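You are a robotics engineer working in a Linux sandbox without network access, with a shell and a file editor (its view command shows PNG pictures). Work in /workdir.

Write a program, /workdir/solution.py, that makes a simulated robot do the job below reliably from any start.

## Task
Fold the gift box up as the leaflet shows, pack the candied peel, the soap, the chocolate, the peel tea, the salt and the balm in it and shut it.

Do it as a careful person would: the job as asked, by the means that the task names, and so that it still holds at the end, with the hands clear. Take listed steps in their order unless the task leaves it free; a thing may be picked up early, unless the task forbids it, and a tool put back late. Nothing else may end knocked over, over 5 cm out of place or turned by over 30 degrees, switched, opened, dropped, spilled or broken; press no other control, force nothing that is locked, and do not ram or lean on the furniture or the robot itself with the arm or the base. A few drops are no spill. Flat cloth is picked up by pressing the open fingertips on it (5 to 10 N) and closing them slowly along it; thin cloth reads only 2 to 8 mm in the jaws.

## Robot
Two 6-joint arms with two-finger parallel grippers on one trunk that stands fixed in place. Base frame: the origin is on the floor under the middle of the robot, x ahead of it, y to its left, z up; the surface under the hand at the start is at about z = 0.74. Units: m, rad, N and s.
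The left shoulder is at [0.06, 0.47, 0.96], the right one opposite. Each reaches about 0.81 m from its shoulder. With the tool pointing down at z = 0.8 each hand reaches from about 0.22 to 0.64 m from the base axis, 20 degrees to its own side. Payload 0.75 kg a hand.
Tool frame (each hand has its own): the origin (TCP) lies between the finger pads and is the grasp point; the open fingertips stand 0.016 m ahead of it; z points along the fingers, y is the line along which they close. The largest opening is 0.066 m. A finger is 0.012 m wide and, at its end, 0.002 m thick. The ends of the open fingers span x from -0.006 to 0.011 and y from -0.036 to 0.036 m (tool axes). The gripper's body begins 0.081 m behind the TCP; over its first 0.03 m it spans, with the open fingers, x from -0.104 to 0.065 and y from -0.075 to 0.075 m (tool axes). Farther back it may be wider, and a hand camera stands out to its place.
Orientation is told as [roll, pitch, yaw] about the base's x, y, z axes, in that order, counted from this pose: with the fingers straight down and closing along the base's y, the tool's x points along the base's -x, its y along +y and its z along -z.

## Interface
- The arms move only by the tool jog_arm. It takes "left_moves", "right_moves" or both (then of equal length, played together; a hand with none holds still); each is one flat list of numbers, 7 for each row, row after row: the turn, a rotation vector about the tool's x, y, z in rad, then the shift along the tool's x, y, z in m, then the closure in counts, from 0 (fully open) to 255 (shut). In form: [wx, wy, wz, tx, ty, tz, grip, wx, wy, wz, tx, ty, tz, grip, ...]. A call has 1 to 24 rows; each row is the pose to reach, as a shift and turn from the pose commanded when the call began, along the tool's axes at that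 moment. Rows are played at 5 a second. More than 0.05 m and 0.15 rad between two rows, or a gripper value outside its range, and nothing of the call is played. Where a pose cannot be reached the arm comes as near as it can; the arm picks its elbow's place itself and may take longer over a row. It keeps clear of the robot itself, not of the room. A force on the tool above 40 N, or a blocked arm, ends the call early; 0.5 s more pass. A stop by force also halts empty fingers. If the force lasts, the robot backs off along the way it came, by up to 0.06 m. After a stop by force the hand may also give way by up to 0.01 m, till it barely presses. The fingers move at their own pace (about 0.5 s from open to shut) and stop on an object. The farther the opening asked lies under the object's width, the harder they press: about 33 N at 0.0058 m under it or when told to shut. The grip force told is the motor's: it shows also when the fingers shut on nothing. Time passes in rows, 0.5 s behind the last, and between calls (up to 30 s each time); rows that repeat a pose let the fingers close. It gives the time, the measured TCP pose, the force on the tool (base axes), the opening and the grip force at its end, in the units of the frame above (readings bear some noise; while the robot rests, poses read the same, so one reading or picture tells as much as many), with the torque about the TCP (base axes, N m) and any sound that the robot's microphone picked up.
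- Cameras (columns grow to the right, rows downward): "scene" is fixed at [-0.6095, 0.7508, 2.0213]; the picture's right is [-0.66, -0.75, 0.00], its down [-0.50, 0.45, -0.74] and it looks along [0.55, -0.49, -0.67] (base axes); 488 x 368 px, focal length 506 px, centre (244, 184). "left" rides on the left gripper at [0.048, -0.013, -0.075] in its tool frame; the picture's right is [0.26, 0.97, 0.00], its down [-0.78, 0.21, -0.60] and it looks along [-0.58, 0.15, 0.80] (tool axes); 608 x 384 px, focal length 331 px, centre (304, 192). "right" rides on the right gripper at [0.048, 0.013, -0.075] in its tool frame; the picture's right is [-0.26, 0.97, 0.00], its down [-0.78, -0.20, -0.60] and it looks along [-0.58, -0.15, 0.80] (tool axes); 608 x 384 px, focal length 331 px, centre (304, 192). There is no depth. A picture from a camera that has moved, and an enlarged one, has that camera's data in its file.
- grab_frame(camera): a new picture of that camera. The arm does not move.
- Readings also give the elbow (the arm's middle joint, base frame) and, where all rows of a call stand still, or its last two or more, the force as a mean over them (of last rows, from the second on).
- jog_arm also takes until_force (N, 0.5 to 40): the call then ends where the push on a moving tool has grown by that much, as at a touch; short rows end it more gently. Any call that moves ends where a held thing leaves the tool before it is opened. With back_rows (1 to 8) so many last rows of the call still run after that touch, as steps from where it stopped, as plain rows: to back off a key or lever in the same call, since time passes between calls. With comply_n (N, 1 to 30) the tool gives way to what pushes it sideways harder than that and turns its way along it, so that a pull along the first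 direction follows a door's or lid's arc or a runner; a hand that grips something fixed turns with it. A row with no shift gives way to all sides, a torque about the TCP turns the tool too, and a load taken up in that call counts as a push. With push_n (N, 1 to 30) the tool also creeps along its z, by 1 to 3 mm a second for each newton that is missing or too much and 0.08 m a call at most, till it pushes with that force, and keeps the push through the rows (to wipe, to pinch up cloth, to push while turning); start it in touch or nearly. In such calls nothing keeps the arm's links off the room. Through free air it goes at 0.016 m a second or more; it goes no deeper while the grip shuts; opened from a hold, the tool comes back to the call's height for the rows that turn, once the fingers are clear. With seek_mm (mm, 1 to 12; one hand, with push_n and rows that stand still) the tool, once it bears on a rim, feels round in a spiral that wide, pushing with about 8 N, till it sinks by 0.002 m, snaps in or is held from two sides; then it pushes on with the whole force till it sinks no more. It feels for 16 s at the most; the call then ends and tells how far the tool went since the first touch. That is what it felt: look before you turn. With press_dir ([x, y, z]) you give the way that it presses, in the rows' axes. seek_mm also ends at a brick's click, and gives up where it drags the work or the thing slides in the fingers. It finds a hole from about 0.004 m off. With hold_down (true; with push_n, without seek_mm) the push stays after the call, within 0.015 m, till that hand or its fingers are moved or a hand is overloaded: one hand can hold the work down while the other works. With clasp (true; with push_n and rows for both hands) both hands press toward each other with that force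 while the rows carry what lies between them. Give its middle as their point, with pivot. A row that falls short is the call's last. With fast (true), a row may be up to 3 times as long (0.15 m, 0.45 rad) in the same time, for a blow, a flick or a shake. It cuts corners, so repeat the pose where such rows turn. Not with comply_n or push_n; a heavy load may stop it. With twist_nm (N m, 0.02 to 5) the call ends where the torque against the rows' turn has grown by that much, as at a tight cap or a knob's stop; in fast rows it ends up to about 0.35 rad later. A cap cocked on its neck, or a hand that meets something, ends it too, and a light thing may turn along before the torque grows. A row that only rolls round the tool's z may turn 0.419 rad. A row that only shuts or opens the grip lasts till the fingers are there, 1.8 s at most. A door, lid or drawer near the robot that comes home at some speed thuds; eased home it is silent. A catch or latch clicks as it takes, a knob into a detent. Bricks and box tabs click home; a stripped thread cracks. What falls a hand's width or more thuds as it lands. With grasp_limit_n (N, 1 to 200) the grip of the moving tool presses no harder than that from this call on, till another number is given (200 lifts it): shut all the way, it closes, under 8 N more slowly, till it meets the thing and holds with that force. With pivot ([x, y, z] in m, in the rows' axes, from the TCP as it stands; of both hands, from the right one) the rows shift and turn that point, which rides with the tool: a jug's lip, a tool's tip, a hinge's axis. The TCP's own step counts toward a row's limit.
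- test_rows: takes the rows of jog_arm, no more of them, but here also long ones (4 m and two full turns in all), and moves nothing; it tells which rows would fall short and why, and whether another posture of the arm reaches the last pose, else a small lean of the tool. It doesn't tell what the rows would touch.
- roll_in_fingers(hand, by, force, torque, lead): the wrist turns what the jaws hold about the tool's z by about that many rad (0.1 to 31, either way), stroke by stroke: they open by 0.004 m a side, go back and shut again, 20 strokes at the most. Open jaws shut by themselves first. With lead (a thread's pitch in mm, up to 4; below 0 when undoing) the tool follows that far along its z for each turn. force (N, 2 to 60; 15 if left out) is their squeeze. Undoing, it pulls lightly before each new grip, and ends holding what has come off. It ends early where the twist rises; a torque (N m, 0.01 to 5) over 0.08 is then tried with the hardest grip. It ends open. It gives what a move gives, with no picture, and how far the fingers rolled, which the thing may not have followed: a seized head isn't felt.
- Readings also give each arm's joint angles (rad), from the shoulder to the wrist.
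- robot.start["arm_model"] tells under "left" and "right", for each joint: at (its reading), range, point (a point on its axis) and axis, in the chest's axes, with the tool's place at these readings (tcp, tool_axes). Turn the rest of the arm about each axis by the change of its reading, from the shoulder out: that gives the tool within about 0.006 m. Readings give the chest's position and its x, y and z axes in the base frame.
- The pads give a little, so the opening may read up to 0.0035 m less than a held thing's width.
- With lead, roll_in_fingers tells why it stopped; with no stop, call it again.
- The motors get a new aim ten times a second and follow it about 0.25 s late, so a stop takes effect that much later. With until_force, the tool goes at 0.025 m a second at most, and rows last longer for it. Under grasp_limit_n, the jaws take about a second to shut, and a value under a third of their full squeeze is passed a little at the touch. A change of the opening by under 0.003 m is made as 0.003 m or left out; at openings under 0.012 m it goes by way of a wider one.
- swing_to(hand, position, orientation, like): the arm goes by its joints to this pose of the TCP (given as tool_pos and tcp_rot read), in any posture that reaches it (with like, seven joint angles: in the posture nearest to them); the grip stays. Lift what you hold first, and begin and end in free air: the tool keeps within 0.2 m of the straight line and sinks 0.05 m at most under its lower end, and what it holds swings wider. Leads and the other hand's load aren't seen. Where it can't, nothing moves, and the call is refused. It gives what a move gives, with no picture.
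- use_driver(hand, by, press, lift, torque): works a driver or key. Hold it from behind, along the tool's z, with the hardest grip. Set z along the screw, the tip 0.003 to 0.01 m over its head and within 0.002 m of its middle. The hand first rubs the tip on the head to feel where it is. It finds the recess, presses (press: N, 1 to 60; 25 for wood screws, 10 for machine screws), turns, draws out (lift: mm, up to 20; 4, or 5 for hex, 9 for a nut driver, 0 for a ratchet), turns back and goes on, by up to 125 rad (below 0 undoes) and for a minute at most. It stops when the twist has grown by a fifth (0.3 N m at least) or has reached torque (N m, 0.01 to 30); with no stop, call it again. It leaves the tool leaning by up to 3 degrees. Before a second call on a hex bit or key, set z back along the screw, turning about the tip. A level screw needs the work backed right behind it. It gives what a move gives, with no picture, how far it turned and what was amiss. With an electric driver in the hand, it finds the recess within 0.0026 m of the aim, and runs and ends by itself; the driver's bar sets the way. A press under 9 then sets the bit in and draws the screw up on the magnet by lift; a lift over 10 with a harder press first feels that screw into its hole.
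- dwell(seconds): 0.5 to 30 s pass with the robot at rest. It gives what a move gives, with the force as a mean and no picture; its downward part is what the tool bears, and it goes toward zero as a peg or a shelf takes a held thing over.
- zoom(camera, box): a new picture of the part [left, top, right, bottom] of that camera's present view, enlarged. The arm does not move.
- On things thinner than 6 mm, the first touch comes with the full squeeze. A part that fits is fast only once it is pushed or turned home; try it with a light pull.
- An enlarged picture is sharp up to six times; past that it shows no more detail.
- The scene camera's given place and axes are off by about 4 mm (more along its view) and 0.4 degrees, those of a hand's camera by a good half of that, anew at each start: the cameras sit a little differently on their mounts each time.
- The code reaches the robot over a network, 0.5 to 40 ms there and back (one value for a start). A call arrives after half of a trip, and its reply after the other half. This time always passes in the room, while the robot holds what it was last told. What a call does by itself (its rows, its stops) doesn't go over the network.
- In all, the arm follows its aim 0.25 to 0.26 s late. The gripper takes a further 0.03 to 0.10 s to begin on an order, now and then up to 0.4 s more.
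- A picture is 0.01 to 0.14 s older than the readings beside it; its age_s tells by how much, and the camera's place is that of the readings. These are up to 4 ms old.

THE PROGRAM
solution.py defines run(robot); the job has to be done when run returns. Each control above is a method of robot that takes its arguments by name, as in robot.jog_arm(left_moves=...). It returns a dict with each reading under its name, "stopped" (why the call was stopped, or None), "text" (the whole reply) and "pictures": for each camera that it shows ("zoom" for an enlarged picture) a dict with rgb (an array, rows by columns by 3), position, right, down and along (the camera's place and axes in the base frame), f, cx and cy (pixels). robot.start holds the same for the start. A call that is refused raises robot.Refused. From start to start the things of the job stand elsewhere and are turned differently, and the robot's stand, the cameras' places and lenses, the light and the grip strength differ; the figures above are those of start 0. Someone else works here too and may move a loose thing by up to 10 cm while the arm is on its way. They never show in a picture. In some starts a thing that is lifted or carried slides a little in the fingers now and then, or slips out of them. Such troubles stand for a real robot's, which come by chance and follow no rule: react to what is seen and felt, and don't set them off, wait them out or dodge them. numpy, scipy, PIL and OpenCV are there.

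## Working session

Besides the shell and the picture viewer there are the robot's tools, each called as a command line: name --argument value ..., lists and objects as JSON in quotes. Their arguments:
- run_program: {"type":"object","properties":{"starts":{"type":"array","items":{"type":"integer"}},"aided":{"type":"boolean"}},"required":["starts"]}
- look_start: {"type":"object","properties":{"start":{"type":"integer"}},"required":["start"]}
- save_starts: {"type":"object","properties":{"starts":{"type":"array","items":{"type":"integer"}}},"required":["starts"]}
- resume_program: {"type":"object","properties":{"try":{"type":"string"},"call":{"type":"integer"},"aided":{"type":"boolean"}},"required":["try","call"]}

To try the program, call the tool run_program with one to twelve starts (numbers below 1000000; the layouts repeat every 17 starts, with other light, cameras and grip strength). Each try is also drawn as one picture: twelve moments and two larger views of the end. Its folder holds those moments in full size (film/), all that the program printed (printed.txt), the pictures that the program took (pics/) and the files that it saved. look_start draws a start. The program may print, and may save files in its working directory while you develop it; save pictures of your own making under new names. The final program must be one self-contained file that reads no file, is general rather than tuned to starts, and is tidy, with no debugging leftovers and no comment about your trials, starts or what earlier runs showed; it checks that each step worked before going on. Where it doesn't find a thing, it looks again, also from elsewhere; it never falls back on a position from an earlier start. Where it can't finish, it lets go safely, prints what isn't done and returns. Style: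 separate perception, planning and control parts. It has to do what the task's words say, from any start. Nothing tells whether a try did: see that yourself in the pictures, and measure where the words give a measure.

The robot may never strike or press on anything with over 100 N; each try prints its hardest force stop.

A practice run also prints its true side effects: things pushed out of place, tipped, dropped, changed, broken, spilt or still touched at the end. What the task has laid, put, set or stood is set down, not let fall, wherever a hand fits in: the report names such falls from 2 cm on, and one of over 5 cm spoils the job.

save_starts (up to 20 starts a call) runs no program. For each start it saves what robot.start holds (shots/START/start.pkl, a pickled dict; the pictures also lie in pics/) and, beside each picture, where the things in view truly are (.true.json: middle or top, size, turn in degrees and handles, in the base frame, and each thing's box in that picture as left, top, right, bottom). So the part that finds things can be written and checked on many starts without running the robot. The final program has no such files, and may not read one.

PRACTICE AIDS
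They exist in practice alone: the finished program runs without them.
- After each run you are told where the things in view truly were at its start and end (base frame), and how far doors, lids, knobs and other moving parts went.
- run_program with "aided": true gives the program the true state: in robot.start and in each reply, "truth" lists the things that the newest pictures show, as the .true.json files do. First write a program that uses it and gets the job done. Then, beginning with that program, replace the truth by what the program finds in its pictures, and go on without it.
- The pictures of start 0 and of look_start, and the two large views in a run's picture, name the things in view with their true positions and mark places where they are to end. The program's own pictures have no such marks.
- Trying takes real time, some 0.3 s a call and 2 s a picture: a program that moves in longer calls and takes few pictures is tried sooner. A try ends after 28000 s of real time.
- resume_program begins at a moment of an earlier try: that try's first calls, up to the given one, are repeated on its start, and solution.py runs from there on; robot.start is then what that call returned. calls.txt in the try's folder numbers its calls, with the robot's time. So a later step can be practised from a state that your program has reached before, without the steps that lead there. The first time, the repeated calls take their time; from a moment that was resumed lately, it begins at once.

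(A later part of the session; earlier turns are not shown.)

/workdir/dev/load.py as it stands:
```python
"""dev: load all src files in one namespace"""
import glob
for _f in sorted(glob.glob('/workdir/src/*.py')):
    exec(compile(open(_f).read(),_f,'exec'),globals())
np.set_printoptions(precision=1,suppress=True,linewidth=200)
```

```bash
cd /workdir && cat src/b_perception.py
```

```text
# ======================================================================
# Perception
# ======================================================================

def camera_pose(picture):
    u, _, v = np.linalg.svd(np.column_stack([picture["right"], picture["down"], picture["along"]]))
    return pose(u @ v, picture["position"])


def sample(image, uv):
    grid = uv.reshape(-1, 1, 2) if uv.ndim == 2 else uv
    grid = grid.astype(np.float32)
    return cv2.remap(image, grid[..., 0], grid[..., 1], cv2.INTER_LINEAR).reshape(uv.shape[:-1] + image.shape[2:])


def in_front(points, near=0.01):
    """The part of a polygon (camera frame) that lies before the camera."""
    kept = []
    for a, b in zip(points, np.roll(points, -1, 0)):
        if a[2] >= near:
            kept.append(a)
        if (a[2] >= near) != (b[2] >= near):
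            kept.append(a + (b - a) * (near - a[2]) / (b[2] - a[2]))
    return np.array(kept)


class View:
    """A picture from a hand's camera, with the arm's state at that time."""

    def __init__(self, picture, hand, told_mount, width, errors):
        self.rgb, self.f = picture["rgb"], picture["f"]
        self.centre = vec(picture["cx"] - 0.5, picture["cy"] - 0.5)
        self.shape = self.rgb.shape[:2]
        self.hand, self.told_mount, self.width = hand, told_mount, width
        self.read = camera_pose(picture) @ inverse(told_mount)
        self.q = joints_for(hand, self.read)
        self.camera = self.camera_by(errors)
        soft = cv2.GaussianBlur(self.rgb.astype(np.float32), (0, 0), 0.7)
        self.warmth = soft[..., 0] - soft[..., 2]
        tint = np.log(soft[..., 0] + 12) - np.log(soft[..., 2] + 12)
        self.tint = tint
        self.hidden = np.zeros(self.shape, np.float32)
        for hull in finger_hulls(width):
            self.hide(apply(inverse(errors.mount(told_mount)), hull), 8 if errors.values.any() else 20)

    @property
    def evidence(self):
        """+1 where card is seen, -1 where something else is, 0 where the robot hides it."""
        return (np.where(self.tint > 0.25, 1, -1) * (1 - self.hidden)).astype(np.float32)

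    def camera_by(self, errors):
        return errors.tool(self.q, self.read) @ errors.mount(self.told_mount)

    def pixels(self, Q):
        """Pixels of points given in the camera's frame."""
        return self.centre + self.f * Q[..., :2] / np.maximum(Q[..., 2:], 1e-3)

    def project(self, P):
        return self.pixels(apply(inverse(self.camera), P))

    def on_plane(self, uv, z):
        rays = np.concatenate([(uv - self.centre) / self.f, np.ones(uv.shape[:-1] + (1,))], -1) @ self.camera[:3, :3].T
        return self.camera[:3, 3] + rays * ((z - self.camera[2, 3]) / np.minimum(rays[..., 2:], -1e-3))

    def hide(self, Q, margin, near=0.006):
        """Marks what the convex body with the corners Q (camera frame) covers."""
        front, back = Q[Q[:, 2] >= near], Q[Q[:, 2] < near]
        if len(front) == 0:
            return
        if len(back):
            t = (near - front[:, None, 2]) / (back[None, :, 2] - front[:, None, 2])
            front = np.vstack([front, (front[:, None] + t[..., None] * (back[None] - front[:, None])).reshape(-1, 3)])
        hull = cv2.convexHull(np.clip(self.pixels(front), -2e4, 2e4).astype(np.int32))
        cv2.fillConvexPoly(self.hidden, hull, 1.0)
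        cv2.polylines(self.hidden, [hull], True, 1.0, 2 * margin)

    def card_edges(self, uv, outward, reach, hidden=None):
        """How far along `outward` the card ends, near each pixel uv, and where such an end was found."""
        k = 3
        steps = np.arange(-reach - k, reach + k + 1.0)
        line = uv[:, None] + steps[None, :, None] * outward[:, None]
        warmth, tint = sample(self.warmth, line), sample(self.tint, line)
        lost = sample(1 - (self.hidden if hidden is None else hidden), line) < 0.99

        def at(offset):
            return slice(k + offset, len(steps) - k + offset)

        drop = warmth[:, at(-1)] - warmth[:, at(1)] + 0.5 * (warmth[:, at(-2)] - warmth[:, at(2)])
        fits = (tint[:, at(-3)] > 0.2) & (tint[:, at(-3)] - tint[:, at(3)] > 0.15) & ~lost[:, at(-3)] & ~lost[:, at(3)]
        score = np.where(fits, drop, 0) * np.exp(-0.5 * (steps[at(0)] / (0.9 * reach)) ** 2)
        i, j = np.arange(len(uv)), np.clip(score.argmax(1), 1, score.shape[1] - 2)
        a, b, c = drop[i, j - 1], drop[i, j], drop[i, j + 1]
        offset = steps[at(0)][j] + np.clip(0.5 * (a - c) / np.minimum(a - 2 * b + c, -1e-3), -1, 1)
        visible = ~lost[:, len(steps) // 2]
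        return offset, (score[i, j] > 8) & visible, visible


def _rim_points(step=0.004):
    rows = []
    for index, name in enumerate(NAMES):
        for a, b in zip(OUTLINES[name], np.roll(OUTLINES[name], -1, 0)):
            n = int(np.linalg.norm(b - a) / step)
            rows += [[index, *(a + (k + 0.5) / n * (b - a)), *unit(b - a)] for k in range(n)]
    rows = np.array(rows)
    return rows[:, 0].astype(int), rows[:, 1:4], rows[:, 4:]


def _carried_by(name):
    return [] if name is None else [name] + _carried_by(PANELS[name][0])


RIM_PANEL, RIM_POINT, RIM_WAY = _rim_points()
MOVES = np.array([[crease in _carried_by(name) for crease in NAMES] for name in NAMES])


def box_mask(view, box, camera=None):
    to_camera = inverse(view.camera if camera is None else camera)
    mask = np.zeros(view.shape, np.uint8)
    for name, frame in box.frames().items():
        Q = in_front(apply(to_camera @ frame, OUTLINES[name]))
        if len(Q) > 2:
            cv2.fillPoly(mask, [np.round(np.clip(view.pixels(Q), -3e4, 3e4) * 16).astype(np.int32)], 1, 8, 4)
    return mask.astype(np.float32)


def silhouette(view, box, camera):
    """Points on the box's outline as seen: their panels, places (camera frame) and outward ways (picture)."""
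    frames = box.frames()
    T = np.array([inverse(camera) @ frames[name] for name in NAMES])[RIM_PANEL]
    Q = np.einsum("nij,nj->ni", T[:, :3, :3], RIM_POINT) + T[:, :3, 3]
    uv = view.pixels(Q)
    along = view.pixels(Q + 1e-3 * np.einsum("nij,nj->ni", T[:, :3, :3], RIM_WAY)) - uv
    outward = along[:, ::-1] * [1, -1] / (np.linalg.norm(along, axis=1, keepdims=True) + 1e-9)
    mask = box_mask(view, box, camera)
    step = sample(mask, uv - 3 * outward) - sample(mask, uv + 3 * outward)
    outward *= np.sign(step)[:, None]
    keep = ((abs(step) > 0.8) & (Q[:, 2] > 0.03) & (sample(mask, uv + 6 * outward) < 0.2)
            & np.all((uv > 5) & (uv < vec(*view.shape[::-1]) - 6), axis=1))
    face = T[:, :3, 2]
    Q = Q + face * np.sign(((view.pixels(Q + 1e-3 * face) - uv) * outward).sum(1))[:, None] * CARD / 2
    return RIM_PANEL[keep], Q[keep], outward[keep]


def pixel_rates(view, Q, outward):
    """Pixels moved outward for each metre that the points Q move (camera frame)."""
    return np.column_stack([outward, -(outward * Q[:, :2]).sum(1) / Q[:, 2]]) * view.f / Q[:, 2:]


def robust_step(J, offsets, prior, pull, reach):
    """Least squares that lets go of strays; gives the step, its information and the residuals."""
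    x = np.zeros(J.shape[1])
    for scale in (1.0, 0.5, 0.25, 0.25, 0.25, 0.25):
        weight = 1 / (1 + ((offsets - J @ x) / (scale * reach)) ** 2) / (reach / 3) ** 2
        information = (J * weight[:, None]).T @ J
        x = np.linalg.solve(information + prior, (J * weight[:, None]).T @ offsets + prior @ pull)
    return x, information, offsets - J @ x


def fit_camera(view, box, camera, reaches=(40, 40, 30, 20, 14, 10, 6, 4, 3, 3)):
    """The camera's pose by the box's outline, its information, and the share of the outline that agrees."""
    prior = np.diag([1 / 0.02 ** 2] * 3 + [1 / 0.004 ** 2] * 3)
    for reach in reaches:
        _, Q, outward = silhouette(view, box, camera)
        if len(Q) < 20:
            return None
        offsets, found, visible = view.card_edges(view.pixels(Q), outward, reach)
        if found.sum() < 20:
            return None
        rates = pixel_rates(view, Q[found], outward[found])
        J = -np.hstack([np.cross(Q[found], rates), rates])
        x, information, rest = robust_step(J, offsets[found], prior, np.zeros(6), reach)
        camera = camera @ twist(x)
    return camera, information, (abs(rest) < 1).sum() / max(visible.sum(), 60)


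def fit_box(views, box, doubt, slack=0.01, reaches=(30, 20, 14, 10, 6, 4, 3, 3)):
    """The box as the views show it, and the share of each panel's outline that agrees.

    `doubt` tells for some creases by how many degrees they may be off; `slack` does so for the place, in m.
    """
    spread = np.r_[slack, slack, slack * 6, [rad(doubt.get(name, 0.5)) for name in NAMES[1:]],
                   np.tile([0.002] * 3 + [0.0006] * 3, len(views))]
    first = np.r_[box.place, list(box.angles.values()), np.zeros(6 * len(views))]
    x, n = first.copy(), 2 + len(NAMES)
    for reach in reaches:
        creases = [Crease(box, name) for name in NAMES[1:]]
        blocks, offsets, panels, shown = [], [], [], []
        for k, view in enumerate(views):
            camera = view.camera @ twist(x[n + 6 * k:n + 6 * k + 6])
            panel, Q, outward = silhouette(view, box, camera)
            if len(Q) == 0:
                continue
            offset, found, visible = view.card_edges(view.pixels(Q), outward, reach)
            shown.append(panel[visible])
            panel, Q = panel[found], Q[found]
            rates = pixel_rates(view, Q, outward[found])
            P, ways = apply(camera, Q), rates @ camera[:3, :3].T
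            J = np.zeros((len(Q), len(x)))
            J[:, :2] = ways[:, :2]
            J[:, 2] = (np.cross(UP, P - box.point(0, 0)) * ways).sum(1)
            for c, crease in enumerate(creases):
                J[:, 3 + c] = (np.cross(crease.axis, P - crease.hinge) * ways).sum(1) * MOVES[panel, c + 1]
            J[:, n + 6 * k:n + 6 * k + 6] = -np.hstack([np.cross(Q, rates), rates])
            blocks.append(J), offsets.append(offset[found]), panels.append(panel)
        if sum(map(len, blocks)) < 20:
            return box, Agreement(np.zeros(0, int), np.zeros(0, int))
        step, _, rest = robust_step(np.vstack(blocks), np.concatenate(offsets), np.diag(4 / spread ** 2), first - x,
                                    reach)
        x += step
        box = Box(x[:3], dict(zip(NAMES[1:], x[3:n])))
    return box, Agreement(np.concatenate(shown), np.concatenate(panels)[abs(rest) < 1.5])


class Agreement:
    """For each panel, how many points of its outline should be seen, and how many were."""

    def __init__(self, shown, found):
        self.shown, self.found = (np.bincount(panels, minlength=len(NAMES)) for panels in (shown, found))

    def share(self, *names):
        picks = [NAMES.index(name) for name in names or NAMES]
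        return self.found[picks].sum() / max(self.shown[picks].sum(), 10 if names else 40)


def search_box(view, box, count=5):
    """Likely places of the box, anywhere near: its shadow from the camera is matched with the card seen."""
    cell, low, half, found = 0.005, vec(-0.2, -0.6), 76, []
    grid = low + cell * np.stack(np.mgrid[:250, :260], -1)
    Q = apply(inverse(view.camera), np.concatenate([grid, np.full(grid.shape[:2] + (1,), TABLE)], -1))
    evidence = sample(view.evidence, view.pixels(Q)) * (Q[..., 2] > 0.02)
    eye = view.camera[:3, 3]
    for yaw in np.arange(-np.pi, np.pi, rad(5)):
        shape = np.zeros((2 * half + 1,) * 2, np.float32)
        for name, frame in Box([*box.place[:2], yaw], box.angles).frames().items():
            P = apply(frame, OUTLINES[name])
            P = eye + (P - eye) * (eye[2] - TABLE) / np.maximum(eye[2] - P[:, 2:], 0.03)
            corners = (P[:, :2] - box.place[:2])[:, ::-1] / cell + half
            cv2.fillPoly(shape, [np.round(corners * 16).astype(np.int32)], 1.0, 8, 4)
        score = cv2.matchTemplate(evidence, shape, cv2.TM_CCORR)
        at = np.unravel_index(score.argmax(), score.shape)
        found.append((score.max(), Box([*(low + cell * (np.array(at) + half)), yaw], box.angles)))
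    return [box for _, box in sorted(found, key=lambda item: -item[0])[:count]]


def search_fold(view, box, name, degrees):
    """The box with that crease at the one of these angles that covers the card seen best."""
    evidence = view.evidence
    return max((box.folded({name: rad(a)}) for a in degrees), key=lambda box: (box_mask(view, box) * evidence).sum())


def follow_box(view, box, names=(), firm=()):
    """The box as it is now, given how it was thought to be, the creases last worked on and those that cannot move."""
    doubt = {crease: 4 for crease, angle in box.angles.items() if abs(angle) > rad(8)} | dict.fromkeys(firm, 0.01)

    def fitted(box, slack):
        if not names:
            return fit_box([view], box, doubt, slack)
        box = fit_box([view], box, doubt | dict.fromkeys(names, 15), slack, (30, 20, 12, 6))[0]
        guesses = [box]
        for name in names:
            guesses.append(search_fold(view, guesses[-1], name, range(-45 if "ear" in name else 0, 125, 3)))
        fits = [fit_box([view], guess, doubt | dict.fromkeys(names, 10), 0.004, (12, 8, 6, 4, 3, 3))
                for guess in (guesses[0], guesses[-1])]
        return max(fits, key=lambda fit: fit[1].found.sum() - 0.5 * fit[1].shown.sum())

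    fits = [fitted(box, 0.01)]
    if fits[0][1].share() < 0.85:
        fits += [fitted(guess, 0.015) for guess in search_box(view, box)]
    return max(fits, key=lambda fit: fit[1].share())


def find_gifts(view, middle, half):
    """The gifts within `half` of a point, standing at its height, by their names."""
    cell, top = 0.001, middle[2] + GIFT_HEIGHT
    steps = np.arange(-half - 0.04, half + 0.04, cell)
    points = np.stack(np.broadcast_arrays(middle[0] + steps[None], middle[1] + steps[:, None], top), -1)
    uv = view.project(points)
    rgb, seen = sample(view.rgb.astype(np.float32), uv), sample(1 - view.hidden, uv) > 0.99
    white = cv2.GaussianBlur(rgb.min(2) * seen, (0, 0), 0.7)
    white = cv2.morphologyEx(white, cv2.MORPH_CLOSE, cv2.getStructuringElement(cv2.MORPH_ELLIPSE, (7, 7)))
    brightest = cv2.dilate(white, np.ones((21, 21), np.uint8))
    bands = [(white > share * brightest).astype(np.uint8) for share in (0.6, 0.7, 0.8, 0.9)]
    found = []
    for outline in (o for band in bands for o in cv2.findContours(band, cv2.RETR_LIST, cv2.CHAIN_APPROX_NONE)[0]):
        m = cv2.moments(cv2.convexHull(outline))
        if not 550 < m["m00"] < 1300:
            continue
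        centre = vec(m["m10"], m["m01"]) / m["m00"]
        along = np.linalg.eigh([[m["mu20"], m["mu11"]], [m["mu11"], m["mu02"]]])[1][:, 1]
        axes = np.array([along, [-along[1], along[0]]])
        length, width = np.ptp((outline[:, 0] - centre) @ axes.T, axis=0) + 1

        def colour(xs, ys):
            return sample(rgb, centre + np.array([(x, y) for x in xs for y in ys], float) @ axes)

        paper = np.percentile(colour(range(-18, 19, 3), range(-7, 8, 2)), 75, axis=0) + 1
        flanks = [np.median(colour((-13, -11, -9, -7, 7, 9, 11, 13), side * vec(13, 14.5, 16)), axis=0) / paper
                  for side in (1, -1)]
        hues, tints, shades = cv2.cvtColor(np.float32([flanks]), cv2.COLOR_RGB2HSV)[0].T
        if tints.min() < 0.2 or not 14 < width < 26:
            continue
        for name, kind in GIFTS.items():
            misfit = np.r_[np.degrees(wrap(rad(hues - kind.hue))) / (15 if kind.hue < 90 else 30),
                           (shades - kind.shade) / 0.25, (length * cell - kind.length) / 0.003]
            foot = middle + [*(steps[0] + centre * cell), 0]
            found.append((misfit @ misfit, Gift(name, foot, vec(*along, 0))))
    gifts = {}
    for misfit, gift in sorted(found, key=lambda item: item[0]):
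        if misfit < 9 and gift.name not in gifts and all(apart(gift.foot, g.foot) > 0.02 for g in gifts.values()):
            gifts[gift.name] = gift
    return gifts


def finger_edges():
    """Points and ways along the fingers' outline as their own camera sees it, and a point within."""
    y, rows = OPEN / 2, []
    lines = (((0.0008, y, 0.016), (0.0074, y, 0.016), 8),
             ((-0.0014, y + 0.0002, 0.014), (-0.0149, y + 0.0038, -0.024), 16),
             ((0.0095, y + 0.0041, 0.013), (0.0152, y + 0.015, -0.014), 16))
    for side in (vec(1, 1, 1), vec(1, -1, 1)):
        for a, b, n in lines:
            a, b = side * a, side * b
            rows += [[a + t * (b - a), unit(b - a), side * (0.002, y + 0.004, -0.002)] for t in np.linspace(0, 1, n)]
    return np.moveaxis(np.array(rows), 1, 0)


def find_fingertips(views):
    """Where the middle between the open fingertips lies in the camera's frame, from views over the card."""
    to_camera = inverse(views[0].told_mount)
    points, ways, within = finger_edges()
    shift, nothing = np.zeros(3), np.zeros(views[0].shape, np.float32)
    for reach in (30, 30, 18, 10, 5, 3, 3):
        Q = apply(to_camera, points) + shift
        uv = views[0].pixels(Q)
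        along = views[0].pixels(Q + 1e-3 * ways @ to_camera[:3, :3].T) - uv
        inward = along[:, ::-1] * [1, -1] / np.linalg.norm(along, axis=1, keepdims=True)
        inward *= np.sign(((views[0].pixels(apply(to_camera, within) + shift) - uv) * inward).sum(1))[:, None]
        seen = [view.card_edges(uv, inward, reach, nothing) for view in views]
        J = np.vstack([pixel_rates(views[0], Q, inward)[found] for _, found, _ in seen])
        offsets = np.concatenate([offsets[found] for offsets, found, _ in seen])
        x, information, _ = robust_step(J, offsets, np.eye(3) / 0.003 ** 2, -shift, reach)
        shift += x
    return apply(to_camera, TIP) + shift, information


def whitener(information, noise):
    """Weights for a measurement with that information and some further, independent noise."""
    n = len(information)
    covariance = np.linalg.inv(information + 1e-3 * np.eye(n)) + np.diag(np.square(noise))
    return np.linalg.cholesky(np.linalg.inv(covariance)).T


def calibrate(sightings, fingertips):
    """The errors of both arms and the blank's place that best explain all sightings, and each one's misfit.

    A sighting is (view, camera pose in the blank's frame, its information, the blank's rough place).
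    """
    n = len(ArmErrors.SPREAD)
    weights = [whitener(information / 4, [0.0015] * 3 + [0.0004] * 3) for _, _, information, _ in sightings]
    tip_weights = {hand: whitener(information / 4, [0.0002] * 3) for hand, (_, information) in fingertips.items()}
    mounts = {view.hand: view.told_mount for view, *_ in sightings}

    def unpack(x):
        return {hand: ArmErrors(hand, x[k * n:(k + 1) * n]) for k, hand in enumerate(HANDS)}, x[2 * n:]

    def misfit(x):
        errors, place = unpack(x)
        rows = [x[:2 * n] / np.tile(ArmErrors.SPREAD, 2)]
        for hand, (tip, _) in fingertips.items():
            rows.append(tip_weights[hand] @ (apply(inverse(errors[hand].mount(mounts[hand])), TIP) - tip))
        for (view, camera, _, _), weight in zip(sightings, weights):
            seen = Box(place).frame @ camera
            rows.append(weight @ twist_of(inverse(seen) @ view.camera_by(errors[view.hand])))
        return np.concatenate(rows)

    x = np.r_[np.zeros(2 * n), np.median([place for *_, place in sightings], axis=0)]
    x = least_squares(misfit, x, x_scale=0.01, max_nfev=15).x
    x = least_squares(misfit, x, x_scale=0.01, loss="soft_l1", f_scale=2.0, max_nfev=15).x
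    rest = np.sqrt((misfit(x)[-6 * len(sightings):].reshape(-1, 6) ** 2).mean(1))
    return (*unpack(x), rest)


def calibrate_on_blank(views):
    """The arms' errors and the flat blank's place from views of it, or None where they don't agree."""
    def sighting(view, guesses, camera):
        fits = [(fit_camera(view, box, camera), box) for box in guesses]
        fits = [(fit, box) for fit, box in fits if fit and fit[2] > 0.8]
        if fits:
            (camera, information, _), box = max(fits, key=lambda item: item[0][2])
            return view, inverse(box.frame) @ camera, information, box.place

    fingertips = {hand: find_fingertips([view for view in views if view.hand == hand]) for hand in HANDS}
    sightings = [sighting(view, search_box(view, Box(FOLDING_PLACE), 4), view.camera) for view in views]
    for _ in range(2):
        sightings = [found for found in sightings if found]
        if min(sum(found[0].hand == hand for found in sightings) for hand in HANDS) < 3:
            return None
        errors, place, rest = calibrate(sightings, fingertips)
        sightings = [sighting(view, [Box(place)], view.camera_by(errors[view.hand])) for view in views]
    good = [sum(found is not None and found[0].hand == hand for found in sightings) for hand in HANDS]
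    return (errors, Box(place)) if rest.max() < 2.5 and min(good) >= 6 else None
```

```bash
cd /workdir && cat dev/dv.py && for s in 0 8 3 15; do echo == $s; grep -E "force|MISSED" runs/075_start$s/log.txt | grep -v squeeze | sed -E 's/ +/ /g' | cut -c1-150; done
```

```text
from load import *
import pickle,os,json
from PIL import Image
class Rec:
    """counts calls, keeps last truth"""
    keep=False
    def __init__(s,robot): s._r=robot; s.n=0; s.start=robot.start; s.Refused=robot.Refused; s.truth=robot.start.get('truth'); s.log=[]
    def __getattr__(s,k):
        f=getattr(s._r,k)
        def g(**kw):
            s.n+=1; r=f(**kw)
            if r.get('truth'):
                new={t['name']:t for t in r['truth']}
                if s.keep and s.truth: new={**{t['name']:t for t in s.truth},**new}
                s.truth=list(new.values())
            if r.get('stopped'): log('  STOP',s.n,r['stopped'][:90],show='left the tool' not in r['stopped'])
            for key in r:
                if k in ('jog_arm','swing_to') and not re.match(r'(clock|left_|right_|chest|heard|stopped|truth|text|pictures|\w+ joints allow)',key): log('  TEXT',s.n,key[:40],str(r[key])[:150],show=True)
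            if r.get('heard'): log('  SOUND',s.n,r['heard'],show=True)
            return r
        return g
SHORT={'right side':'RS','left side':'LS','right back ear':'RBE','left back ear':'LBE','right front ear':'RFE','left front ear':'LFE','front wall':'FW','wall top':'WT','inner wall':'IW','back wall':'BW','lid':'LID','right lid wing':'RW','left lid wing':'LW','lid flap':'FLAP'}
LONG={v:k for k,v in SHORT.items()}
def tr(robot,allp=False):
    if not robot.truth: return ''
    d={t['name']:t for t in robot.truth}; b=d.get('gift box')
    o=f"box {b['centre']} y{b['yaw']:.0f} t{b['tilt']} " if b else ''
    return o+' '.join(f"{SHORT[n]}={d['gift box '+n]['now']:g}" for n in SHORT if 'gift box '+n in d and (allp or abs(d['gift box '+n]['now'])>0.6))
def ckpt(name,robot,state):
    import copy
    B=state['B']; r=B.robot; B.robot=None; rep=B.reply; B.reply={k:v for k,v in rep.items() if k!='pictures'}
    pickle.dump((robot.n,state),open(name+'.pkl','wb')); B.robot=r; print('CKPT',name,robot.n)
def resume(path,robot):
    n,state=pickle.load(open('/workdir/runs/'+path+'.pkl','rb')); robot.n=n; state['B'].robot=robot
    for a in state['B'].arms.values(): a.__dict__.setdefault('adrift',False); a.__dict__.setdefault('wanted',a.ordered)
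    return state
def snap(robot,P,half=0.1):
    c=pickle.load(open('/workdir/dev/scene_cam.pkl','rb')) if 'pictures' not in robot.start or 'scene' not in robot.start['pictures'] else robot.start['pictures']['scene']
    q=np.asarray(P)-c['position']; d=q@c['along']; u=c['cx']+c['f']*q@c['right']/d; v=c['cy']+c['f']*q@c['down']/d; w=c['f']*half/d
    robot.zoom(camera='scene',box=[int(max(u-w,0)),int(max(v-.75*w,0)),int(min(u+w,488)),int(min(v+.75*w,368))])
def setcam(i):
    c=pickle.load(open(f'/workdir/shots/{i}/start.pkl','rb'))['pictures']['scene']; pickle.dump(c,open('/workdir/dev/scene_cam.pkl','wb'))

def overlay(view,box,name=None):
    im=view.rgb.copy(); im[view.hidden>0]=im[view.hidden>0]//2+np.uint8([0,0,60])
    for n,F in box.frames().items():
        Q=in_front(apply(inverse(view.camera)@F,OUTLINES[n]))
        if len(Q)>2: cv2.polylines(im,[np.round(np.clip(view.pixels(Q),-3e4,3e4)*16).astype(np.int32)],True,(0,255,0),1,cv2.LINE_AA,4)
    if name: Image.fromarray(im).save(name+'.png')
    return im
def bs(box): return f"({box.place[0]*1000:.1f},{box.place[1]*1000:.1f},{np.degrees(box.place[2]):.1f}) "+' '.join(f"{SHORT[n]}={np.degrees(a):.0f}" for n,a in box.angles.items() if abs(a)>0.02)
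LOG=[]
def log(*a,show=False):
    t=' '.join(map(str,a)); open('log.txt','a').write(t+'\n')
    if show: print(t)
class DevJob(Job):
    verbose=False; watch=None; both=False; show=False
    def note(s,text):
        r=s.body.robot
        if text.startswith(' '):
            A=' '.join(f"{h[0].upper()} w={a.width*1000:.1f} sq={a.squeeze:.0f} F={np.linalg.norm(a.force):.0f} e={(a.tool[:3,3]-a.goal[:3,3])*1000}" for h,a in s.arms.items() if a.tool[2,3]<0.93)
            t=''
            if s.verbose:
                r.grab_frame(camera=s.watch or 'scene')
                if s.both: r.keep=True; [r.grab_frame(camera=c) for c in ('left','right','scene') if c!=(s.watch or 'scene')]; r.keep=False
                t=tr(r)
            log(f"[{r.n}] {text}: {A} | {t}",show=s.show); return
        log(f"[{r.n}] {text}: {bs(s.box)} sh={getattr(s,'sh',0):.2f} | {tr(r)}",show=s.show or 'MISS' in text)
    def note_fit(s,v,box,ag):
        r=s.body.robot; s.sh=ag.share(); overlay(v,box,f'ov{r.n:04d}')
        if s.sh<0.75: log(f'[{r.n}] POOR FIT {s.sh:.2f} {bs(box)}',show=True)
    def note_gift(s,gift,seen):
        r=s.body.robot; T={t['name']:t for t in r.truth or []}; t=T.get(gift.name)
        log(f"[{r.n}] glance {gift.name} far={gift.foot[:2]*1000} near={seen.foot[:2]*1000 if seen else None} true={t and t['centre']}")
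_look=Body.look
def _saving_look(s,hand):
    v=_look(s,hand); r=s.robot
    if isinstance(r,Rec) and r.n>50: pickle.dump(dict(view=v.__dict__|dict(warmth=None,tint=None,hidden=v.hidden>0),truth=r.truth),open(f'view{r.n:04d}.pkl','wb'))
    return v
Body.look=_saving_look
def load_view(path):
    d=pickle.load(open(path,'rb')); v=View.__new__(View); v.__dict__.update(d['view']); v.hidden=v.hidden.astype(np.float32)
    soft=cv2.GaussianBlur(v.rgb.astype(np.float32),(0,0),0.7); v.warmth=soft[...,0]-soft[...,2]; v.tint=np.log(soft[...,0]+12)-np.log(soft[...,2]+12)
    return v,d['truth']
def save(name,J):
    B=J.body; r=B.robot; B.robot=None; B.reply={k:v for k,v in B.reply.items() if k!='pictures'}
    pickle.dump((r.n,dict(B=B,box=J.box,firm=J.firm)),open(name+'.pkl','wb')); B.robot=r; log('CKPT',name,r.n,tr(r),show=True)
def again(path,robot):
    robot=Rec(robot); S=resume(path,robot); S['B'].__dict__.setdefault('clicks',0); J=DevJob(S['B']); J.box=S['box']; J.firm=S.get('firm',()); return J
STAGES=['get_bearings','fold_sides','square_sides','fold_ears','fold_front','crease_lid','raise_back_wall','pack','shut']
def stages(robot,after=None,last='shut',**opts):
    J=again(after,robot) if after else DevJob(Body(Rec(robot))); J.__dict__.update(opts)
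    first=STAGES.index(after.split('/')[1])+1 if after else 0
    try:
        for n in STAGES[first:STAGES.index(last)+1]: getattr(J,n)(); save(n,J)
    except (Failed,robot.Refused) as why: log('FAILED',J.body.robot.n,why,show=True)
    return J

_play=Body.play
def _watched_play(s,plan):
    ok=_play(s,plan); r=s.robot
    if isinstance(r,Rec):
        for h in plan:
            a=s.arms[h]; d=a.q-a.aim
            open('track.txt','a').write(f"{r.n} {h[0]} q={np.round(a.aim,2).tolist()} d={np.round(d*1000).astype(int).tolist()} e={np.round((a.tool[:3,3]-a.goal[:3,3])*1000,1).tolist()} F={np.round(a.force).astype(int).tolist()} push={np.round(a.push).astype(int).tolist()} w={a.width*1000:.1f} | \n")
    return ok
Body.play=_watched_play
== 0
[89] left side force 16: (441.1,97.4,6.4) LS=27 sh=0.99 | box [0.446, 0.102, 0.742] y7 t0 LS=24.8
[103] left side force 16: (442.4,96.6,6.3) LS=48 sh=0.99 | box [0.447, 0.101, 0.742] y7 t0 LS=45.4
 STOP 108 stopped in row 4 (left hand): the force on the tool passed its limit at 40 N (the readings
[109] MISSED the left hand met something: (442.4,96.6,6.3) LS=48 sh=0.99 | box [0.462, 0.105, 0.741] y8 t0 LS=19.5 LW=0.7
[115] left side force 16: (457.3,100.3,7.2) LS=21 sh=0.99 | box [0.462, 0.105, 0.742] y8 t0 LS=19.6 LW=0.7
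[130] left side force 13: (461.3,99.3,7.1) LS=36 sh=0.99 | box [0.466, 0.104, 0.742] y8 t0 LS=34.1 LW=0.7
[148] left side force 13: (466.8,96.7,6.7) LS=78 sh=0.92 | box [0.472, 0.102, 0.742] y7 t0 LS=77.4 LW=0.7
[190] right side force 16: (386.1,204.3,0.1) RS=4 LS=78 sh=0.98 | box [0.39, 0.208, 0.742] y1 t0 LS=77.3 LW=0.7
 STOP 216 stopped in row 4 (left hand): the force on the tool passed its limit at 45 N (the readings
[217] MISSED the left hand met something: (386.1,204.3,0.1) RS=4 LS=78 sh=0.98 | box [0.406, 0.199, 0.741] y1 t0 RS=4 RBE=1.2
[223] right side force 19: (401.4,194.4,-0.1) RS=4 LS=77 sh=0.96 | box [0.406, 0.199, 0.742] y1 t0 RS=4 LS=76.9 RBE=1.2 LW=0.7
[238] right side force 16: (396.9,192.3,2.5) RS=15 LS=77 sh=0.97 | box [0.401, 0.196, 0.742] y3 t0 RS=15.1 LS=76.6 RBE=1.2
[254] right side force 16: (389.3,192.5,4.1) RS=30 LS=77 sh=0.96 | box [0.393, 0.197, 0.742] y5 t0 RS=30.2 LS=76.4 RBE=1.2
[270] right side force 16: (379.0,192.1,5.3) RS=44 LS=77 sh=0.98 | box [0.383, 0.197, 0.742] y6 t0 RS=43.2 LS=76.2 RBE=1.2
[288] right side force 16: (376.4,191.2,5.3) RS=80 LS=77 sh=0.98 | box [0.38, 0.196, 0.742] y6 t0 RS=79.3 LS=76.2 RBE=-0.8 LW=0.7
[473] inner wall force 22: (361.2,221.2,1.1) RS=89 LS=88 RBE=89 LBE=87 RFE=90 LFE=87 IW=16 sh=0.94 | box [0.364, 0.226, 0.742] y2 t0 RS=87.8 LS=87.6 L
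[490] inner wall force 22: (361.6,225.9,-0.2) RS=89 LS=88 RBE=89 LBE=87 RFE=91 LFE=87 IW=34 sh=0.90 | box [0.364, 0.231, 0.742] y0 t0 RS=87.8 LS=87.6 
[509] inner wall force 22: (360.9,229.3,-0.6) RS=89 LS=88 RBE=89 LBE=87 RFE=91 LFE=87 IW=57 sh=0.94 | box [0.363, 0.234, 0.742] y0 t0 RS=87.8 LS=87.6 
[588] MISSED the left fingers did not come down on the card: (350.0,29.9,2.8) RS=89 LS=89 RBE=91 LBE=87 RFE=90 LFE=90 FW=90 WT=79 IW=101 sh=0.99 | box
 STOP 607 stopped in row 3 (left hand): the force on the tool passed its limit at 59 N (the readings
[608] MISSED the left hand met something: (348.7,30.0,2.3) RS=89 LS=89 RBE=91 LBE=87 RFE=90 LFE=90 FW=90 WT=79 IW=101 sh=0.99 | box [0.344, 0.048, 0.7
[614] left lid wing force 13: (337.1,45.3,3.1) RS=89 LS=89 RBE=91 LBE=87 RFE=90 LFE=90 FW=90 WT=79 IW=101 sh=0.99 | box [0.343, 0.048, 0.742] y4 t0 LS
[655] left lid wing force 10: (336.6,45.4,3.1) RS=89 LS=89 RBE=92 LBE=87 RFE=90 LFE=90 FW=90 WT=79 IW=101 LW=10 sh=0.93 | box [0.343, 0.048, 0.742] y4
[678] left lid wing force 10: (336.8,45.2,3.2) RS=89 LS=89 RBE=92 LBE=87 RFE=90 LFE=90 FW=90 WT=79 IW=101 LW=11 sh=0.93 | box [0.343, 0.048, 0.742] y4
[701] left lid wing force 13: (336.7,45.3,3.1) RS=89 LS=89 RBE=92 LBE=87 RFE=90 LFE=90 FW=90 WT=79 IW=101 LW=11 sh=0.96 | box [0.343, 0.048, 0.742] y4
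[724] left lid wing force 16: (336.6,45.3,3.1) RS=89 LS=89 RBE=92 LBE=87 RFE=90 LFE=90 FW=90 WT=79 IW=101 LW=11 sh=0.93 | box [0.343, 0.048, 0.742] y4
[747] left lid wing force 19: (336.6,45.4,3.1) RS=89 LS=89 RBE=93 LBE=87 RFE=90 LFE=90 FW=90 WT=79 IW=101 LW=12 sh=0.94 | box [0.343, 0.048, 0.742] y4
[770] left lid wing force 22: (336.9,45.4,3.2) RS=89 LS=89 RBE=93 LBE=87 RFE=90 LFE=90 FW=90 WT=79 IW=101 LW=11 sh=0.95 | box [0.343, 0.048, 0.742] y4
[793] left lid wing force 25: (336.4,45.3,3.1) RS=89 LS=89 RBE=93 LBE=87 RFE=90 LFE=90 FW=90 WT=79 IW=101 LW=12 sh=0.97 | box [0.343, 0.048, 0.742] y4
[816] left lid wing force 28: (336.5,45.3,3.1) RS=89 LS=89 RBE=94 LBE=87 RFE=90 LFE=90 FW=90 WT=79 IW=101 LW=13 sh=0.91 | box [0.343, 0.048, 0.742] y4
[839] left lid wing force 28: (336.6,45.4,3.1) RS=89 LS=89 RBE=94 LBE=87 RFE=90 LFE=90 FW=90 WT=79 IW=101 LW=13 sh=0.94 | box [0.343, 0.048, 0.742] y4
== 8
[91] left side force 16: (427.1,94.0,24.5) sh=0.99 | box [0.429, 0.099, 0.742] y25 t0 
[115] left side force 19: (427.0,93.8,24.5) LS=4 sh=0.99 | box [0.428, 0.098, 0.742] y25 t0 LS=5
[133] left side force 22: (427.4,93.9,24.3) LS=25 sh=0.99 | box [0.429, 0.099, 0.742] y25 t0 LS=24
[153] left side force 22: (427.2,93.5,24.2) LS=50 sh=0.99 | box [0.429, 0.098, 0.742] y25 t0 LS=48.3
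[169] left side force 22: (432.2,95.1,24.1) LS=78 sh=0.95 | box [0.434, 0.1, 0.742] y25 t0 LS=77.4
[205] right side force 16: (385.3,204.5,-0.1) LS=78 sh=0.96 | box [0.386, 0.209, 0.742] y0 t0 LS=77.4
 STOP 231 stopped in row 4 (left hand): the force on the tool passed its limit at 46 N (the readings
[232] MISSED the left hand met something: (385.3,204.5,-0.1) LS=78 sh=0.96 | box [0.404, 0.202, 0.742] y0 t0 RBE=1.2
[238] right side force 19: (403.0,197.2,-0.8) LS=78 sh=0.94 | box [0.404, 0.202, 0.742] y0 t0 LS=77.1 RBE=1.2
[264] right side force 16: (399.1,197.6,-0.7) LS=78 sh=0.95 | box [0.4, 0.202, 0.742] y0 t0 LS=77.1 RBE=1.2
[292] right side force 19: (392.5,195.9,0.0) RS=5 LS=79 sh=0.98 | box [0.393, 0.2, 0.742] y0 t0 RS=5.1 LS=77 RBE=1.1
[310] right side force 22: (389.2,196.1,0.8) RS=24 LS=78 sh=0.98 | box [0.39, 0.2, 0.742] y1 t0 RS=23.5 LS=76.9 RBE=1.1
[328] right side force 22: (386.1,196.2,1.4) RS=41 LS=77 sh=0.98 | box [0.387, 0.201, 0.742] y2 t0 RS=41 LS=76.9 RBE=1.1
[348] right side force 22: (373.0,194.8,2.2) RS=70 LS=77 sh=1.00 | box [0.374, 0.199, 0.742] y3 t0 RS=69.3 LS=76.7 RBE=-1 RFE=-1
[368] right side force 22: (368.7,194.3,2.3) RS=80 LS=77 sh=0.98 | box [0.37, 0.199, 0.742] y3 t0 RS=79.2 LS=76.7 RBE=-0.8
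[556] inner wall force 22: (357.9,223.9,0.6) RS=88 LS=87 RBE=87 LBE=87 RFE=89 LFE=87 IW=16 sh=0.98 | box [0.359, 0.229, 0.742] y1 t0 RS=87 LS=87.1 LBE
[575] inner wall force 22: (355.9,234.3,-0.8) RS=88 LS=87 RBE=87 LBE=87 RFE=89 LFE=87 IW=29 sh=0.97 | box [0.356, 0.239, 0.742] y0 t0 RS=87 LS=87.1 LB
[591] inner wall force 22: (355.1,238.2,-1.6) RS=88 LS=87 RBE=87 LBE=87 RFE=90 LFE=87 IW=50 sh=0.93 | box [0.355, 0.243, 0.742] y-1 t0 RS=86.9 LS=87.1
[607] inner wall force 22: (354.1,247.5,-1.9) RS=88 LS=87 RBE=87 LBE=87 RFE=90 LFE=87 IW=63 sh=0.99 | box [0.354, 0.253, 0.742] y-1 t0 RS=86.9 LS=87 L
[732] left lid wing force 13: (414.7,27.9,1.9) RS=89 LS=89 RBE=90 LBE=87 RFE=90 LFE=90 FW=90 WT=79 IW=101 LW=8 sh=0.96 | box [0.418, 0.032, 0.742] y2 
[751] left lid wing force 13: (414.0,27.7,1.9) RS=89 LS=89 RBE=91 LBE=87 RFE=90 LFE=90 FW=90 WT=79 IW=101 LW=9 sh=0.99 | box [0.417, 0.032, 0.742] y3 
[766] left lid wing force 16: (413.4,27.2,2.0) RS=89 LS=89 RBE=91 LBE=87 RFE=90 LFE=90 FW=90 WT=79 IW=101 LW=8 sh=1.00 | box [0.416, 0.031, 0.742] y3 
[783] left lid wing force 19: (412.7,27.3,1.9) RS=89 LS=89 RBE=91 LBE=87 RFE=90 LFE=90 FW=90 WT=79 IW=101 LW=8 sh=1.00 | box [0.416, 0.031, 0.742] y2 
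[801] left lid wing force 22: (412.4,27.1,1.9) RS=89 LS=89 RBE=92 LBE=87 RFE=90 LFE=90 FW=90 WT=79 IW=101 LW=9 sh=0.95 | box [0.415, 0.031, 0.742] y2 
[818] left lid wing force 25: (412.3,27.3,2.0) RS=89 LS=89 RBE=92 LBE=87 RFE=90 LFE=90 FW=90 WT=79 IW=101 LW=7 sh=0.98 | box [0.415, 0.031, 0.742] y3 
[836] left lid wing force 28: (412.1,27.0,2.0) RS=89 LS=89 RBE=92 LBE=87 RFE=90 LFE=90 FW=90 WT=79 IW=101 LW=9 sh=0.99 | box [0.415, 0.031, 0.742] y3 
 STOP 846 stopped in row 4 (left hand): the force on the tool passed its limit at 41 N (the readings
[847] MISSED the left hand met something: (412.1,27.0,2.0) RS=89 LS=89 RBE=92 LBE=87 RFE=90 LFE=90 FW=90 WT=79 IW=101 LW=9 sh=0.99 | box [0.415, 0.031
[853] left lid wing force 28: (412.7,27.0,1.7) RS=89 LS=89 RBE=93 LBE=87 RFE=90 LFE=90 FW=90 WT=79 IW=101 LW=10 sh=0.99 | box [0.416, 0.031, 0.742] y2
[870] left lid wing force 25: (412.6,27.0,1.8) RS=89 LS=89 RBE=93 LBE=87 RFE=90 LFE=90 FW=90 WT=79 IW=101 LW=10 sh=0.98 | box [0.416, 0.031, 0.742] y2
[889] left lid wing force 28: (412.7,26.5,1.8) RS=89 LS=89 RBE=94 LBE=87 RFE=90 LFE=90 FW=90 WT=79 IW=101 LW=34 sh=0.99 | box [0.416, 0.031, 0.742] y2
== 3
[88] left side force 16: (421.3,86.9,-19.6) LS=19 sh=0.98 | box [0.419, 0.087, 0.742] y-19 t0 LS=15.8
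[102] left side force 16: (424.6,84.5,-19.7) LS=37 sh=1.00 | box [0.422, 0.085, 0.742] y-19 t0 LS=34.8
[116] left side force 16: (427.2,82.2,-19.7) LS=62 sh=0.93 | box [0.425, 0.083, 0.742] y-19 t0 LS=60.5
[136] left side force 16: (433.9,78.9,-19.6) LS=78 sh=0.78 | box [0.433, 0.078, 0.742] y-19 t0 LS=76.7 LBE=-1.1 LFE=-1.1
[172] right side force 16: (382.8,203.2,-0.5) LS=77 sh=0.98 | box [0.381, 0.203, 0.742] y0 t0 LS=76.6 LBE=-1.1 LFE=-1.1
 STOP 198 stopped in row 5 (left hand): the force on the tool passed its limit at 48 N (the readings
[199] MISSED the left hand met something: (382.8,203.2,-0.5) LS=77 sh=0.98 | box [0.404, 0.197, 0.741] y-1 t0 RS=0.9 LS=76.3 RBE=1.2 LBE=-1.1
[205] right side force 19: (405.9,196.5,-0.8) LS=77 sh=0.97 | box [0.404, 0.197, 0.742] y-1 t0 RS=0.9 LS=76.3 RBE=1.2 LBE=-1.1 LFE=-1.1
[230] right side force 16: (396.4,195.7,-1.1) RS=11 LS=77 sh=0.99 | box [0.394, 0.196, 0.742] y-1 t0 RS=10.8 LS=76.2 RBE=1.2 LBE=-1.1 LFE=-1.1
[244] right side force 16: (386.8,196.1,0.3) RS=23 LS=77 sh=0.99 | box [0.385, 0.197, 0.742] y0 t0 RS=23.5 LS=76 RBE=1.2 LBE=-1.1 LFE=-1.1
[258] right side force 16: (374.7,197.1,1.6) RS=35 LS=77 sh=0.98 | box [0.373, 0.197, 0.742] y2 t0 RS=35.3 LS=75.8 RBE=1.2 LBE=-1.1 LFE=-1.1
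[272] right side force 16: (371.4,197.1,1.7) RS=60 LS=77 sh=0.98 | box [0.369, 0.197, 0.742] y2 t0 RS=59.5 LS=75.7 RBE=1.2 LBE=-1.1 LFE=-1.1
[294] right side force 16: (361.8,196.6,2.1) RS=76 LS=77 sh=0.99 | box [0.359, 0.198, 0.742] y2 t0 RS=75.6 LS=75.5 LBE=-1.1
[468] inner wall force 22: (359.9,219.2,1.8) RS=90 LS=87 RBE=87 LBE=87 RFE=90 LFE=87 IW=4 sh=1.00 | box [0.357, 0.22, 0.742] y2 t0 RS=88.2 LS=86.1 LBE
[482] inner wall force 25: (359.4,222.6,1.3) RS=90 LS=87 RBE=87 LBE=87 RFE=91 LFE=87 IW=21 sh=0.97 | box [0.356, 0.224, 0.742] y2 t0 RS=88.2 LS=86.1 L
[501] inner wall force 25: (359.0,224.1,1.2) RS=90 LS=87 RBE=87 LBE=87 RFE=91 LFE=87 IW=38 sh=0.93 | box [0.356, 0.225, 0.742] y2 t0 RS=88.2 LS=86.1 L
[516] inner wall force 25: (359.2,224.8,1.1) RS=90 LS=87 RBE=87 LBE=87 RFE=91 LFE=87 IW=66 sh=0.88 | box [0.356, 0.226, 0.742] y2 t0 RS=88.2 LS=86.1 L
[635] left lid wing force 13: (422.1,32.6,2.9) RS=89 LS=89 RBE=91 LBE=88 RFE=90 LFE=90 FW=90 WT=79 IW=101 LW=4 sh=0.98 | box [0.421, 0.032, 0.742] y3 
[662] left lid wing force 16: (421.5,32.7,2.9) RS=89 LS=89 RBE=92 LBE=88 RFE=90 LFE=90 FW=90 WT=79 IW=101 LW=8 sh=1.00 | box [0.421, 0.032, 0.742] y3 
[677] left lid wing force 19: (420.6,33.0,2.9) RS=89 LS=89 RBE=92 LBE=88 RFE=90 LFE=90 FW=90 WT=79 IW=101 sh=0.97 | box [0.42, 0.033, 0.742] y3 t0 LS=
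[701] left lid wing force 22: (420.5,32.8,2.7) RS=89 LS=89 RBE=93 LBE=88 RFE=90 LFE=90 FW=90 WT=79 IW=101 sh=0.98 | box [0.42, 0.033, 0.742] y3 t0 LS=
[724] left lid wing force 25: (420.4,32.9,2.7) RS=89 LS=89 RBE=93 LBE=88 RFE=90 LFE=90 FW=90 WT=79 IW=101 sh=1.00 | box [0.419, 0.033, 0.742] y3 t0 LS
[750] left lid wing force 28: (420.9,32.9,2.3) RS=89 LS=89 RBE=93 LBE=88 RFE=90 LFE=90 FW=90 WT=79 IW=101 LW=34 sh=0.99 | box [0.42, 0.033, 0.742] y3 
 STOP 761 stopped in row 2 (left hand): the force on the tool passed its limit at 46 N (the readings
[762] MISSED the left hand met something: (420.9,32.9,2.3) RS=89 LS=89 RBE=93 LBE=88 RFE=90 LFE=90 FW=90 WT=79 IW=101 LW=34 sh=0.99 | box [0.427, 0.02
[768] left lid wing force 28: (429.0,27.4,1.5) RS=89 LS=89 RBE=94 LBE=88 RFE=90 LFE=90 FW=90 WT=79 IW=101 LW=80 sh=0.94 | box [0.428, 0.028, 0.742] y2
[795] right lid wing force 16: (428.3,26.7,2.3) RS=89 LS=89 RBE=94 LBE=88 RFE=90 LFE=90 FW=90 WT=79 IW=101 LW=80 sh=0.98 | box [0.427, 0.027, 0.742] y
[819] right lid wing force 19: (426.7,26.7,2.8) RS=89 LS=89 RBE=95 LBE=88 RFE=90 LFE=90 FW=90 WT=79 IW=101 LW=80 sh=0.95 | box [0.425, 0.027, 0.742] y
[841] right lid wing force 22: (424.5,25.6,3.7) RS=89 LS=89 RBE=95 LBE=88 RFE=90 LFE=90 FW=90 WT=79 IW=101 LW=80 sh=0.97 | box [0.423, 0.026, 0.742] y
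[865] right lid wing force 25: (421.4,25.2,6.2) RS=89 LS=89 RBE=95 LBE=88 RFE=90 LFE=90 FW=90 WT=79 IW=101 RW=17 LW=80 sh=0.99 | box [0.42, 0.025, 0.7
[879] right lid wing force 25: (420.1,25.9,6.2) RS=89 LS=89 RBE=96 LBE=88 RFE=90 LFE=90 FW=90 WT=79 IW=101 RW=45 LW=81 sh=0.96 | box [0.419, 0.025, 0.
[895] right lid wing force 25: (418.8,24.6,6.6) RS=89 LS=89 RBE=96 LBE=88 RFE=90 LFE=90 FW=90 WT=79 IW=101 RW=94 LW=88 sh=0.99 | box [0.417, 0.025, 0.
[924] lid flap force 16: (418.7,22.3,6.8) RS=89 LS=89 RBE=96 LBE=88 RFE=90 LFE=90 FW=90 WT=79 IW=101 RW=93 LW=90 FLAP=7 sh=0.81 | box [0.419, 0.022, 0
[942] lid flap force 19: (419.3,22.4,6.9) RS=89 LS=89 RBE=96 LBE=88 RFE=90 LFE=90 FW=90 WT=79 IW=101 RW=93 LW=90 FLAP=8 sh=0.83 | box [0.419, 0.022, 0
[960] lid flap force 22: (420.6,21.6,6.9) RS=89 LS=89 RBE=96 LBE=88 RFE=90 LFE=90 FW=90 WT=79 IW=101 RW=93 LW=89 FLAP=28 sh=0.82 | box [0.42, 0.022, 0
[977] lid flap force 22: (420.6,21.3,7.1) RS=89 LS=89 RBE=96 LBE=88 RFE=90 LFE=90 FW=90 WT=79 IW=101 RW=93 LW=91 FLAP=60 sh=0.77 | box [0.42, 0.022, 0
== 15
 STOP 76 stopped in row 2 (left hand): the force on the tool passed its limit at 43 N (the readings
[77] MISSED the left hand met something: (393.4,92.9,-33.7) sh=0.94 | box [0.391, 0.089, 0.741] y-34 t0 
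[83] left side force 16: (394.1,91.7,-33.5) LS=-3 sh=0.96 | box [0.391, 0.089, 0.742] y-34 t0 
[111] left side force 13: (395.7,90.1,-33.7) LS=17 sh=0.96 | box [0.393, 0.087, 0.742] y-34 t0 LS=15.3
[126] left side force 13: (398.9,87.2,-33.7) LS=35 sh=0.99 | box [0.396, 0.084, 0.742] y-34 t0 LS=34.1
[144] left side force 13: (402.1,84.2,-33.9) LS=58 sh=0.94 | box [0.399, 0.081, 0.742] y-34 t0 LS=57.1
[161] left side force 13: (407.9,79.8,-34.0) LS=76 sh=0.95 | box [0.405, 0.077, 0.742] y-34 t0 LS=80 LBE=-0.9 LFE=-0.9
[203] right side force 16: (384.0,204.2,0.0) RS=8 LS=77 sh=0.99 | box [0.382, 0.202, 0.742] y0 t0 RS=8.1 LS=75.9 LBE=-0.9 LFE=-0.9
[221] right side force 16: (381.0,203.7,0.9) RS=24 LS=79 sh=0.99 | box [0.379, 0.202, 0.742] y0 t0 RS=24 LS=75.9 LBE=-0.9 LFE=-0.9
[243] right side force 16: (373.7,203.5,2.5) RS=38 LS=79 sh=0.97 | box [0.372, 0.202, 0.742] y2 t0 RS=37.9 LS=75.9 LBE=-0.9 LFE=-0.9
[263] right side force 16: (366.1,202.3,2.9) RS=74 LS=78 sh=0.99 | box [0.364, 0.201, 0.742] y2 t0 RS=73.3 LS=75.9 LBE=-0.9
[283] right side force 16: (364.4,202.0,2.9) RS=83 LS=78 sh=0.97 | box [0.362, 0.2, 0.742] y2 t0 RS=82.4 LS=75.9 LBE=-0.9 LFE=-0.9
[460] inner wall force 22: (361.1,219.2,4.4) RS=89 LS=88 RBE=90 LBE=87 RFE=89 LFE=87 IW=16 sh=0.93 | box [0.359, 0.217, 0.742] y4 t0 RS=87.5 LS=87.2 L
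[479] inner wall force 22: (360.3,229.7,3.0) RS=89 LS=88 RBE=90 LBE=87 RFE=90 LFE=87 IW=29 sh=0.96 | box [0.358, 0.228, 0.742] y3 t0 RS=87.5 LS=87.2 L
[496] inner wall force 22: (357.4,246.5,2.0) RS=89 LS=88 RBE=90 LBE=87 RFE=89 LFE=87 IW=40 sh=0.99 | box [0.355, 0.245, 0.742] y2 t0 RS=87.5 LS=87.1 L
[526] inner wall force 22: (353.0,214.4,1.7) RS=89 LS=88 RBE=90 LBE=87 RFE=91 LFE=87 IW=65 sh=0.89 | box [0.35, 0.213, 0.742] y1 t0 RS=87.5 LS=87 LBE=
[644] left lid wing force 13: (421.5,36.1,3.4) RS=89 LS=89 RBE=92 LBE=86 RFE=90 LFE=90 FW=90 WT=79 IW=101 LW=22 sh=0.97 | box [0.418, 0.033, 0.742] y3
[663] left lid wing force 13: (422.2,35.4,3.3) RS=89 LS=89 RBE=92 LBE=86 RFE=90 LFE=90 FW=90 WT=79 IW=101 LW=45 sh=0.98 | box [0.419, 0.032, 0.742] y3
[684] left lid wing force 13: (427.4,32.7,2.7) RS=89 LS=89 RBE=93 LBE=86 RFE=90 LFE=90 FW=90 WT=79 IW=101 LW=81 sh=0.98 | box [0.425, 0.029, 0.742] y2
[713] right lid wing force 16: (424.9,30.5,3.5) RS=89 LS=89 RBE=93 LBE=86 RFE=90 LFE=90 FW=90 WT=79 IW=101 RW=4 LW=81 sh=0.95 | box [0.422, 0.027, 0.7
[737] right lid wing force 19: (421.0,29.3,5.1) RS=89 LS=89 RBE=93 LBE=86 RFE=90 LFE=90 FW=90 WT=79 IW=101 RW=25 LW=81 sh=0.97 | box [0.418, 0.026, 0.
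[751] right lid wing force 19: (419.7,29.2,5.3) RS=89 LS=89 RBE=94 LBE=86 RFE=90 LFE=90 FW=90 WT=79 IW=101 RW=55 LW=82 sh=0.95 | box [0.417, 0.026, 0.
[770] right lid wing force 19: (418.8,28.0,5.6) RS=89 LS=89 RBE=94 LBE=86 RFE=90 LFE=90 FW=90 WT=79 IW=101 RW=95 LW=82 sh=0.95 | box [0.416, 0.025, 0.
[797] lid flap force 16: (419.1,20.3,6.1) RS=89 LS=89 RBE=94 LBE=86 RFE=90 LFE=90 FW=90 WT=79 IW=101 RW=95 LW=92 FLAP=6 sh=0.87 | box [0.417, 0.017, 0
[813] lid flap force 19: (420.5,19.0,6.2) RS=89 LS=89 RBE=95 LBE=86 RFE=90 LFE=90 FW=90 WT=79 IW=101 RW=95 LW=91 FLAP=32 sh=0.89 | box [0.417, 0.016, 
[830] lid flap force 19: (420.9,18.4,6.2) RS=89 LS=89 RBE=95 LBE=86 RFE=90 LFE=90 FW=90 WT=79 IW=101 RW=95 LW=91 FLAP=59 sh=0.85 | box [0.418, 0.016, 
```

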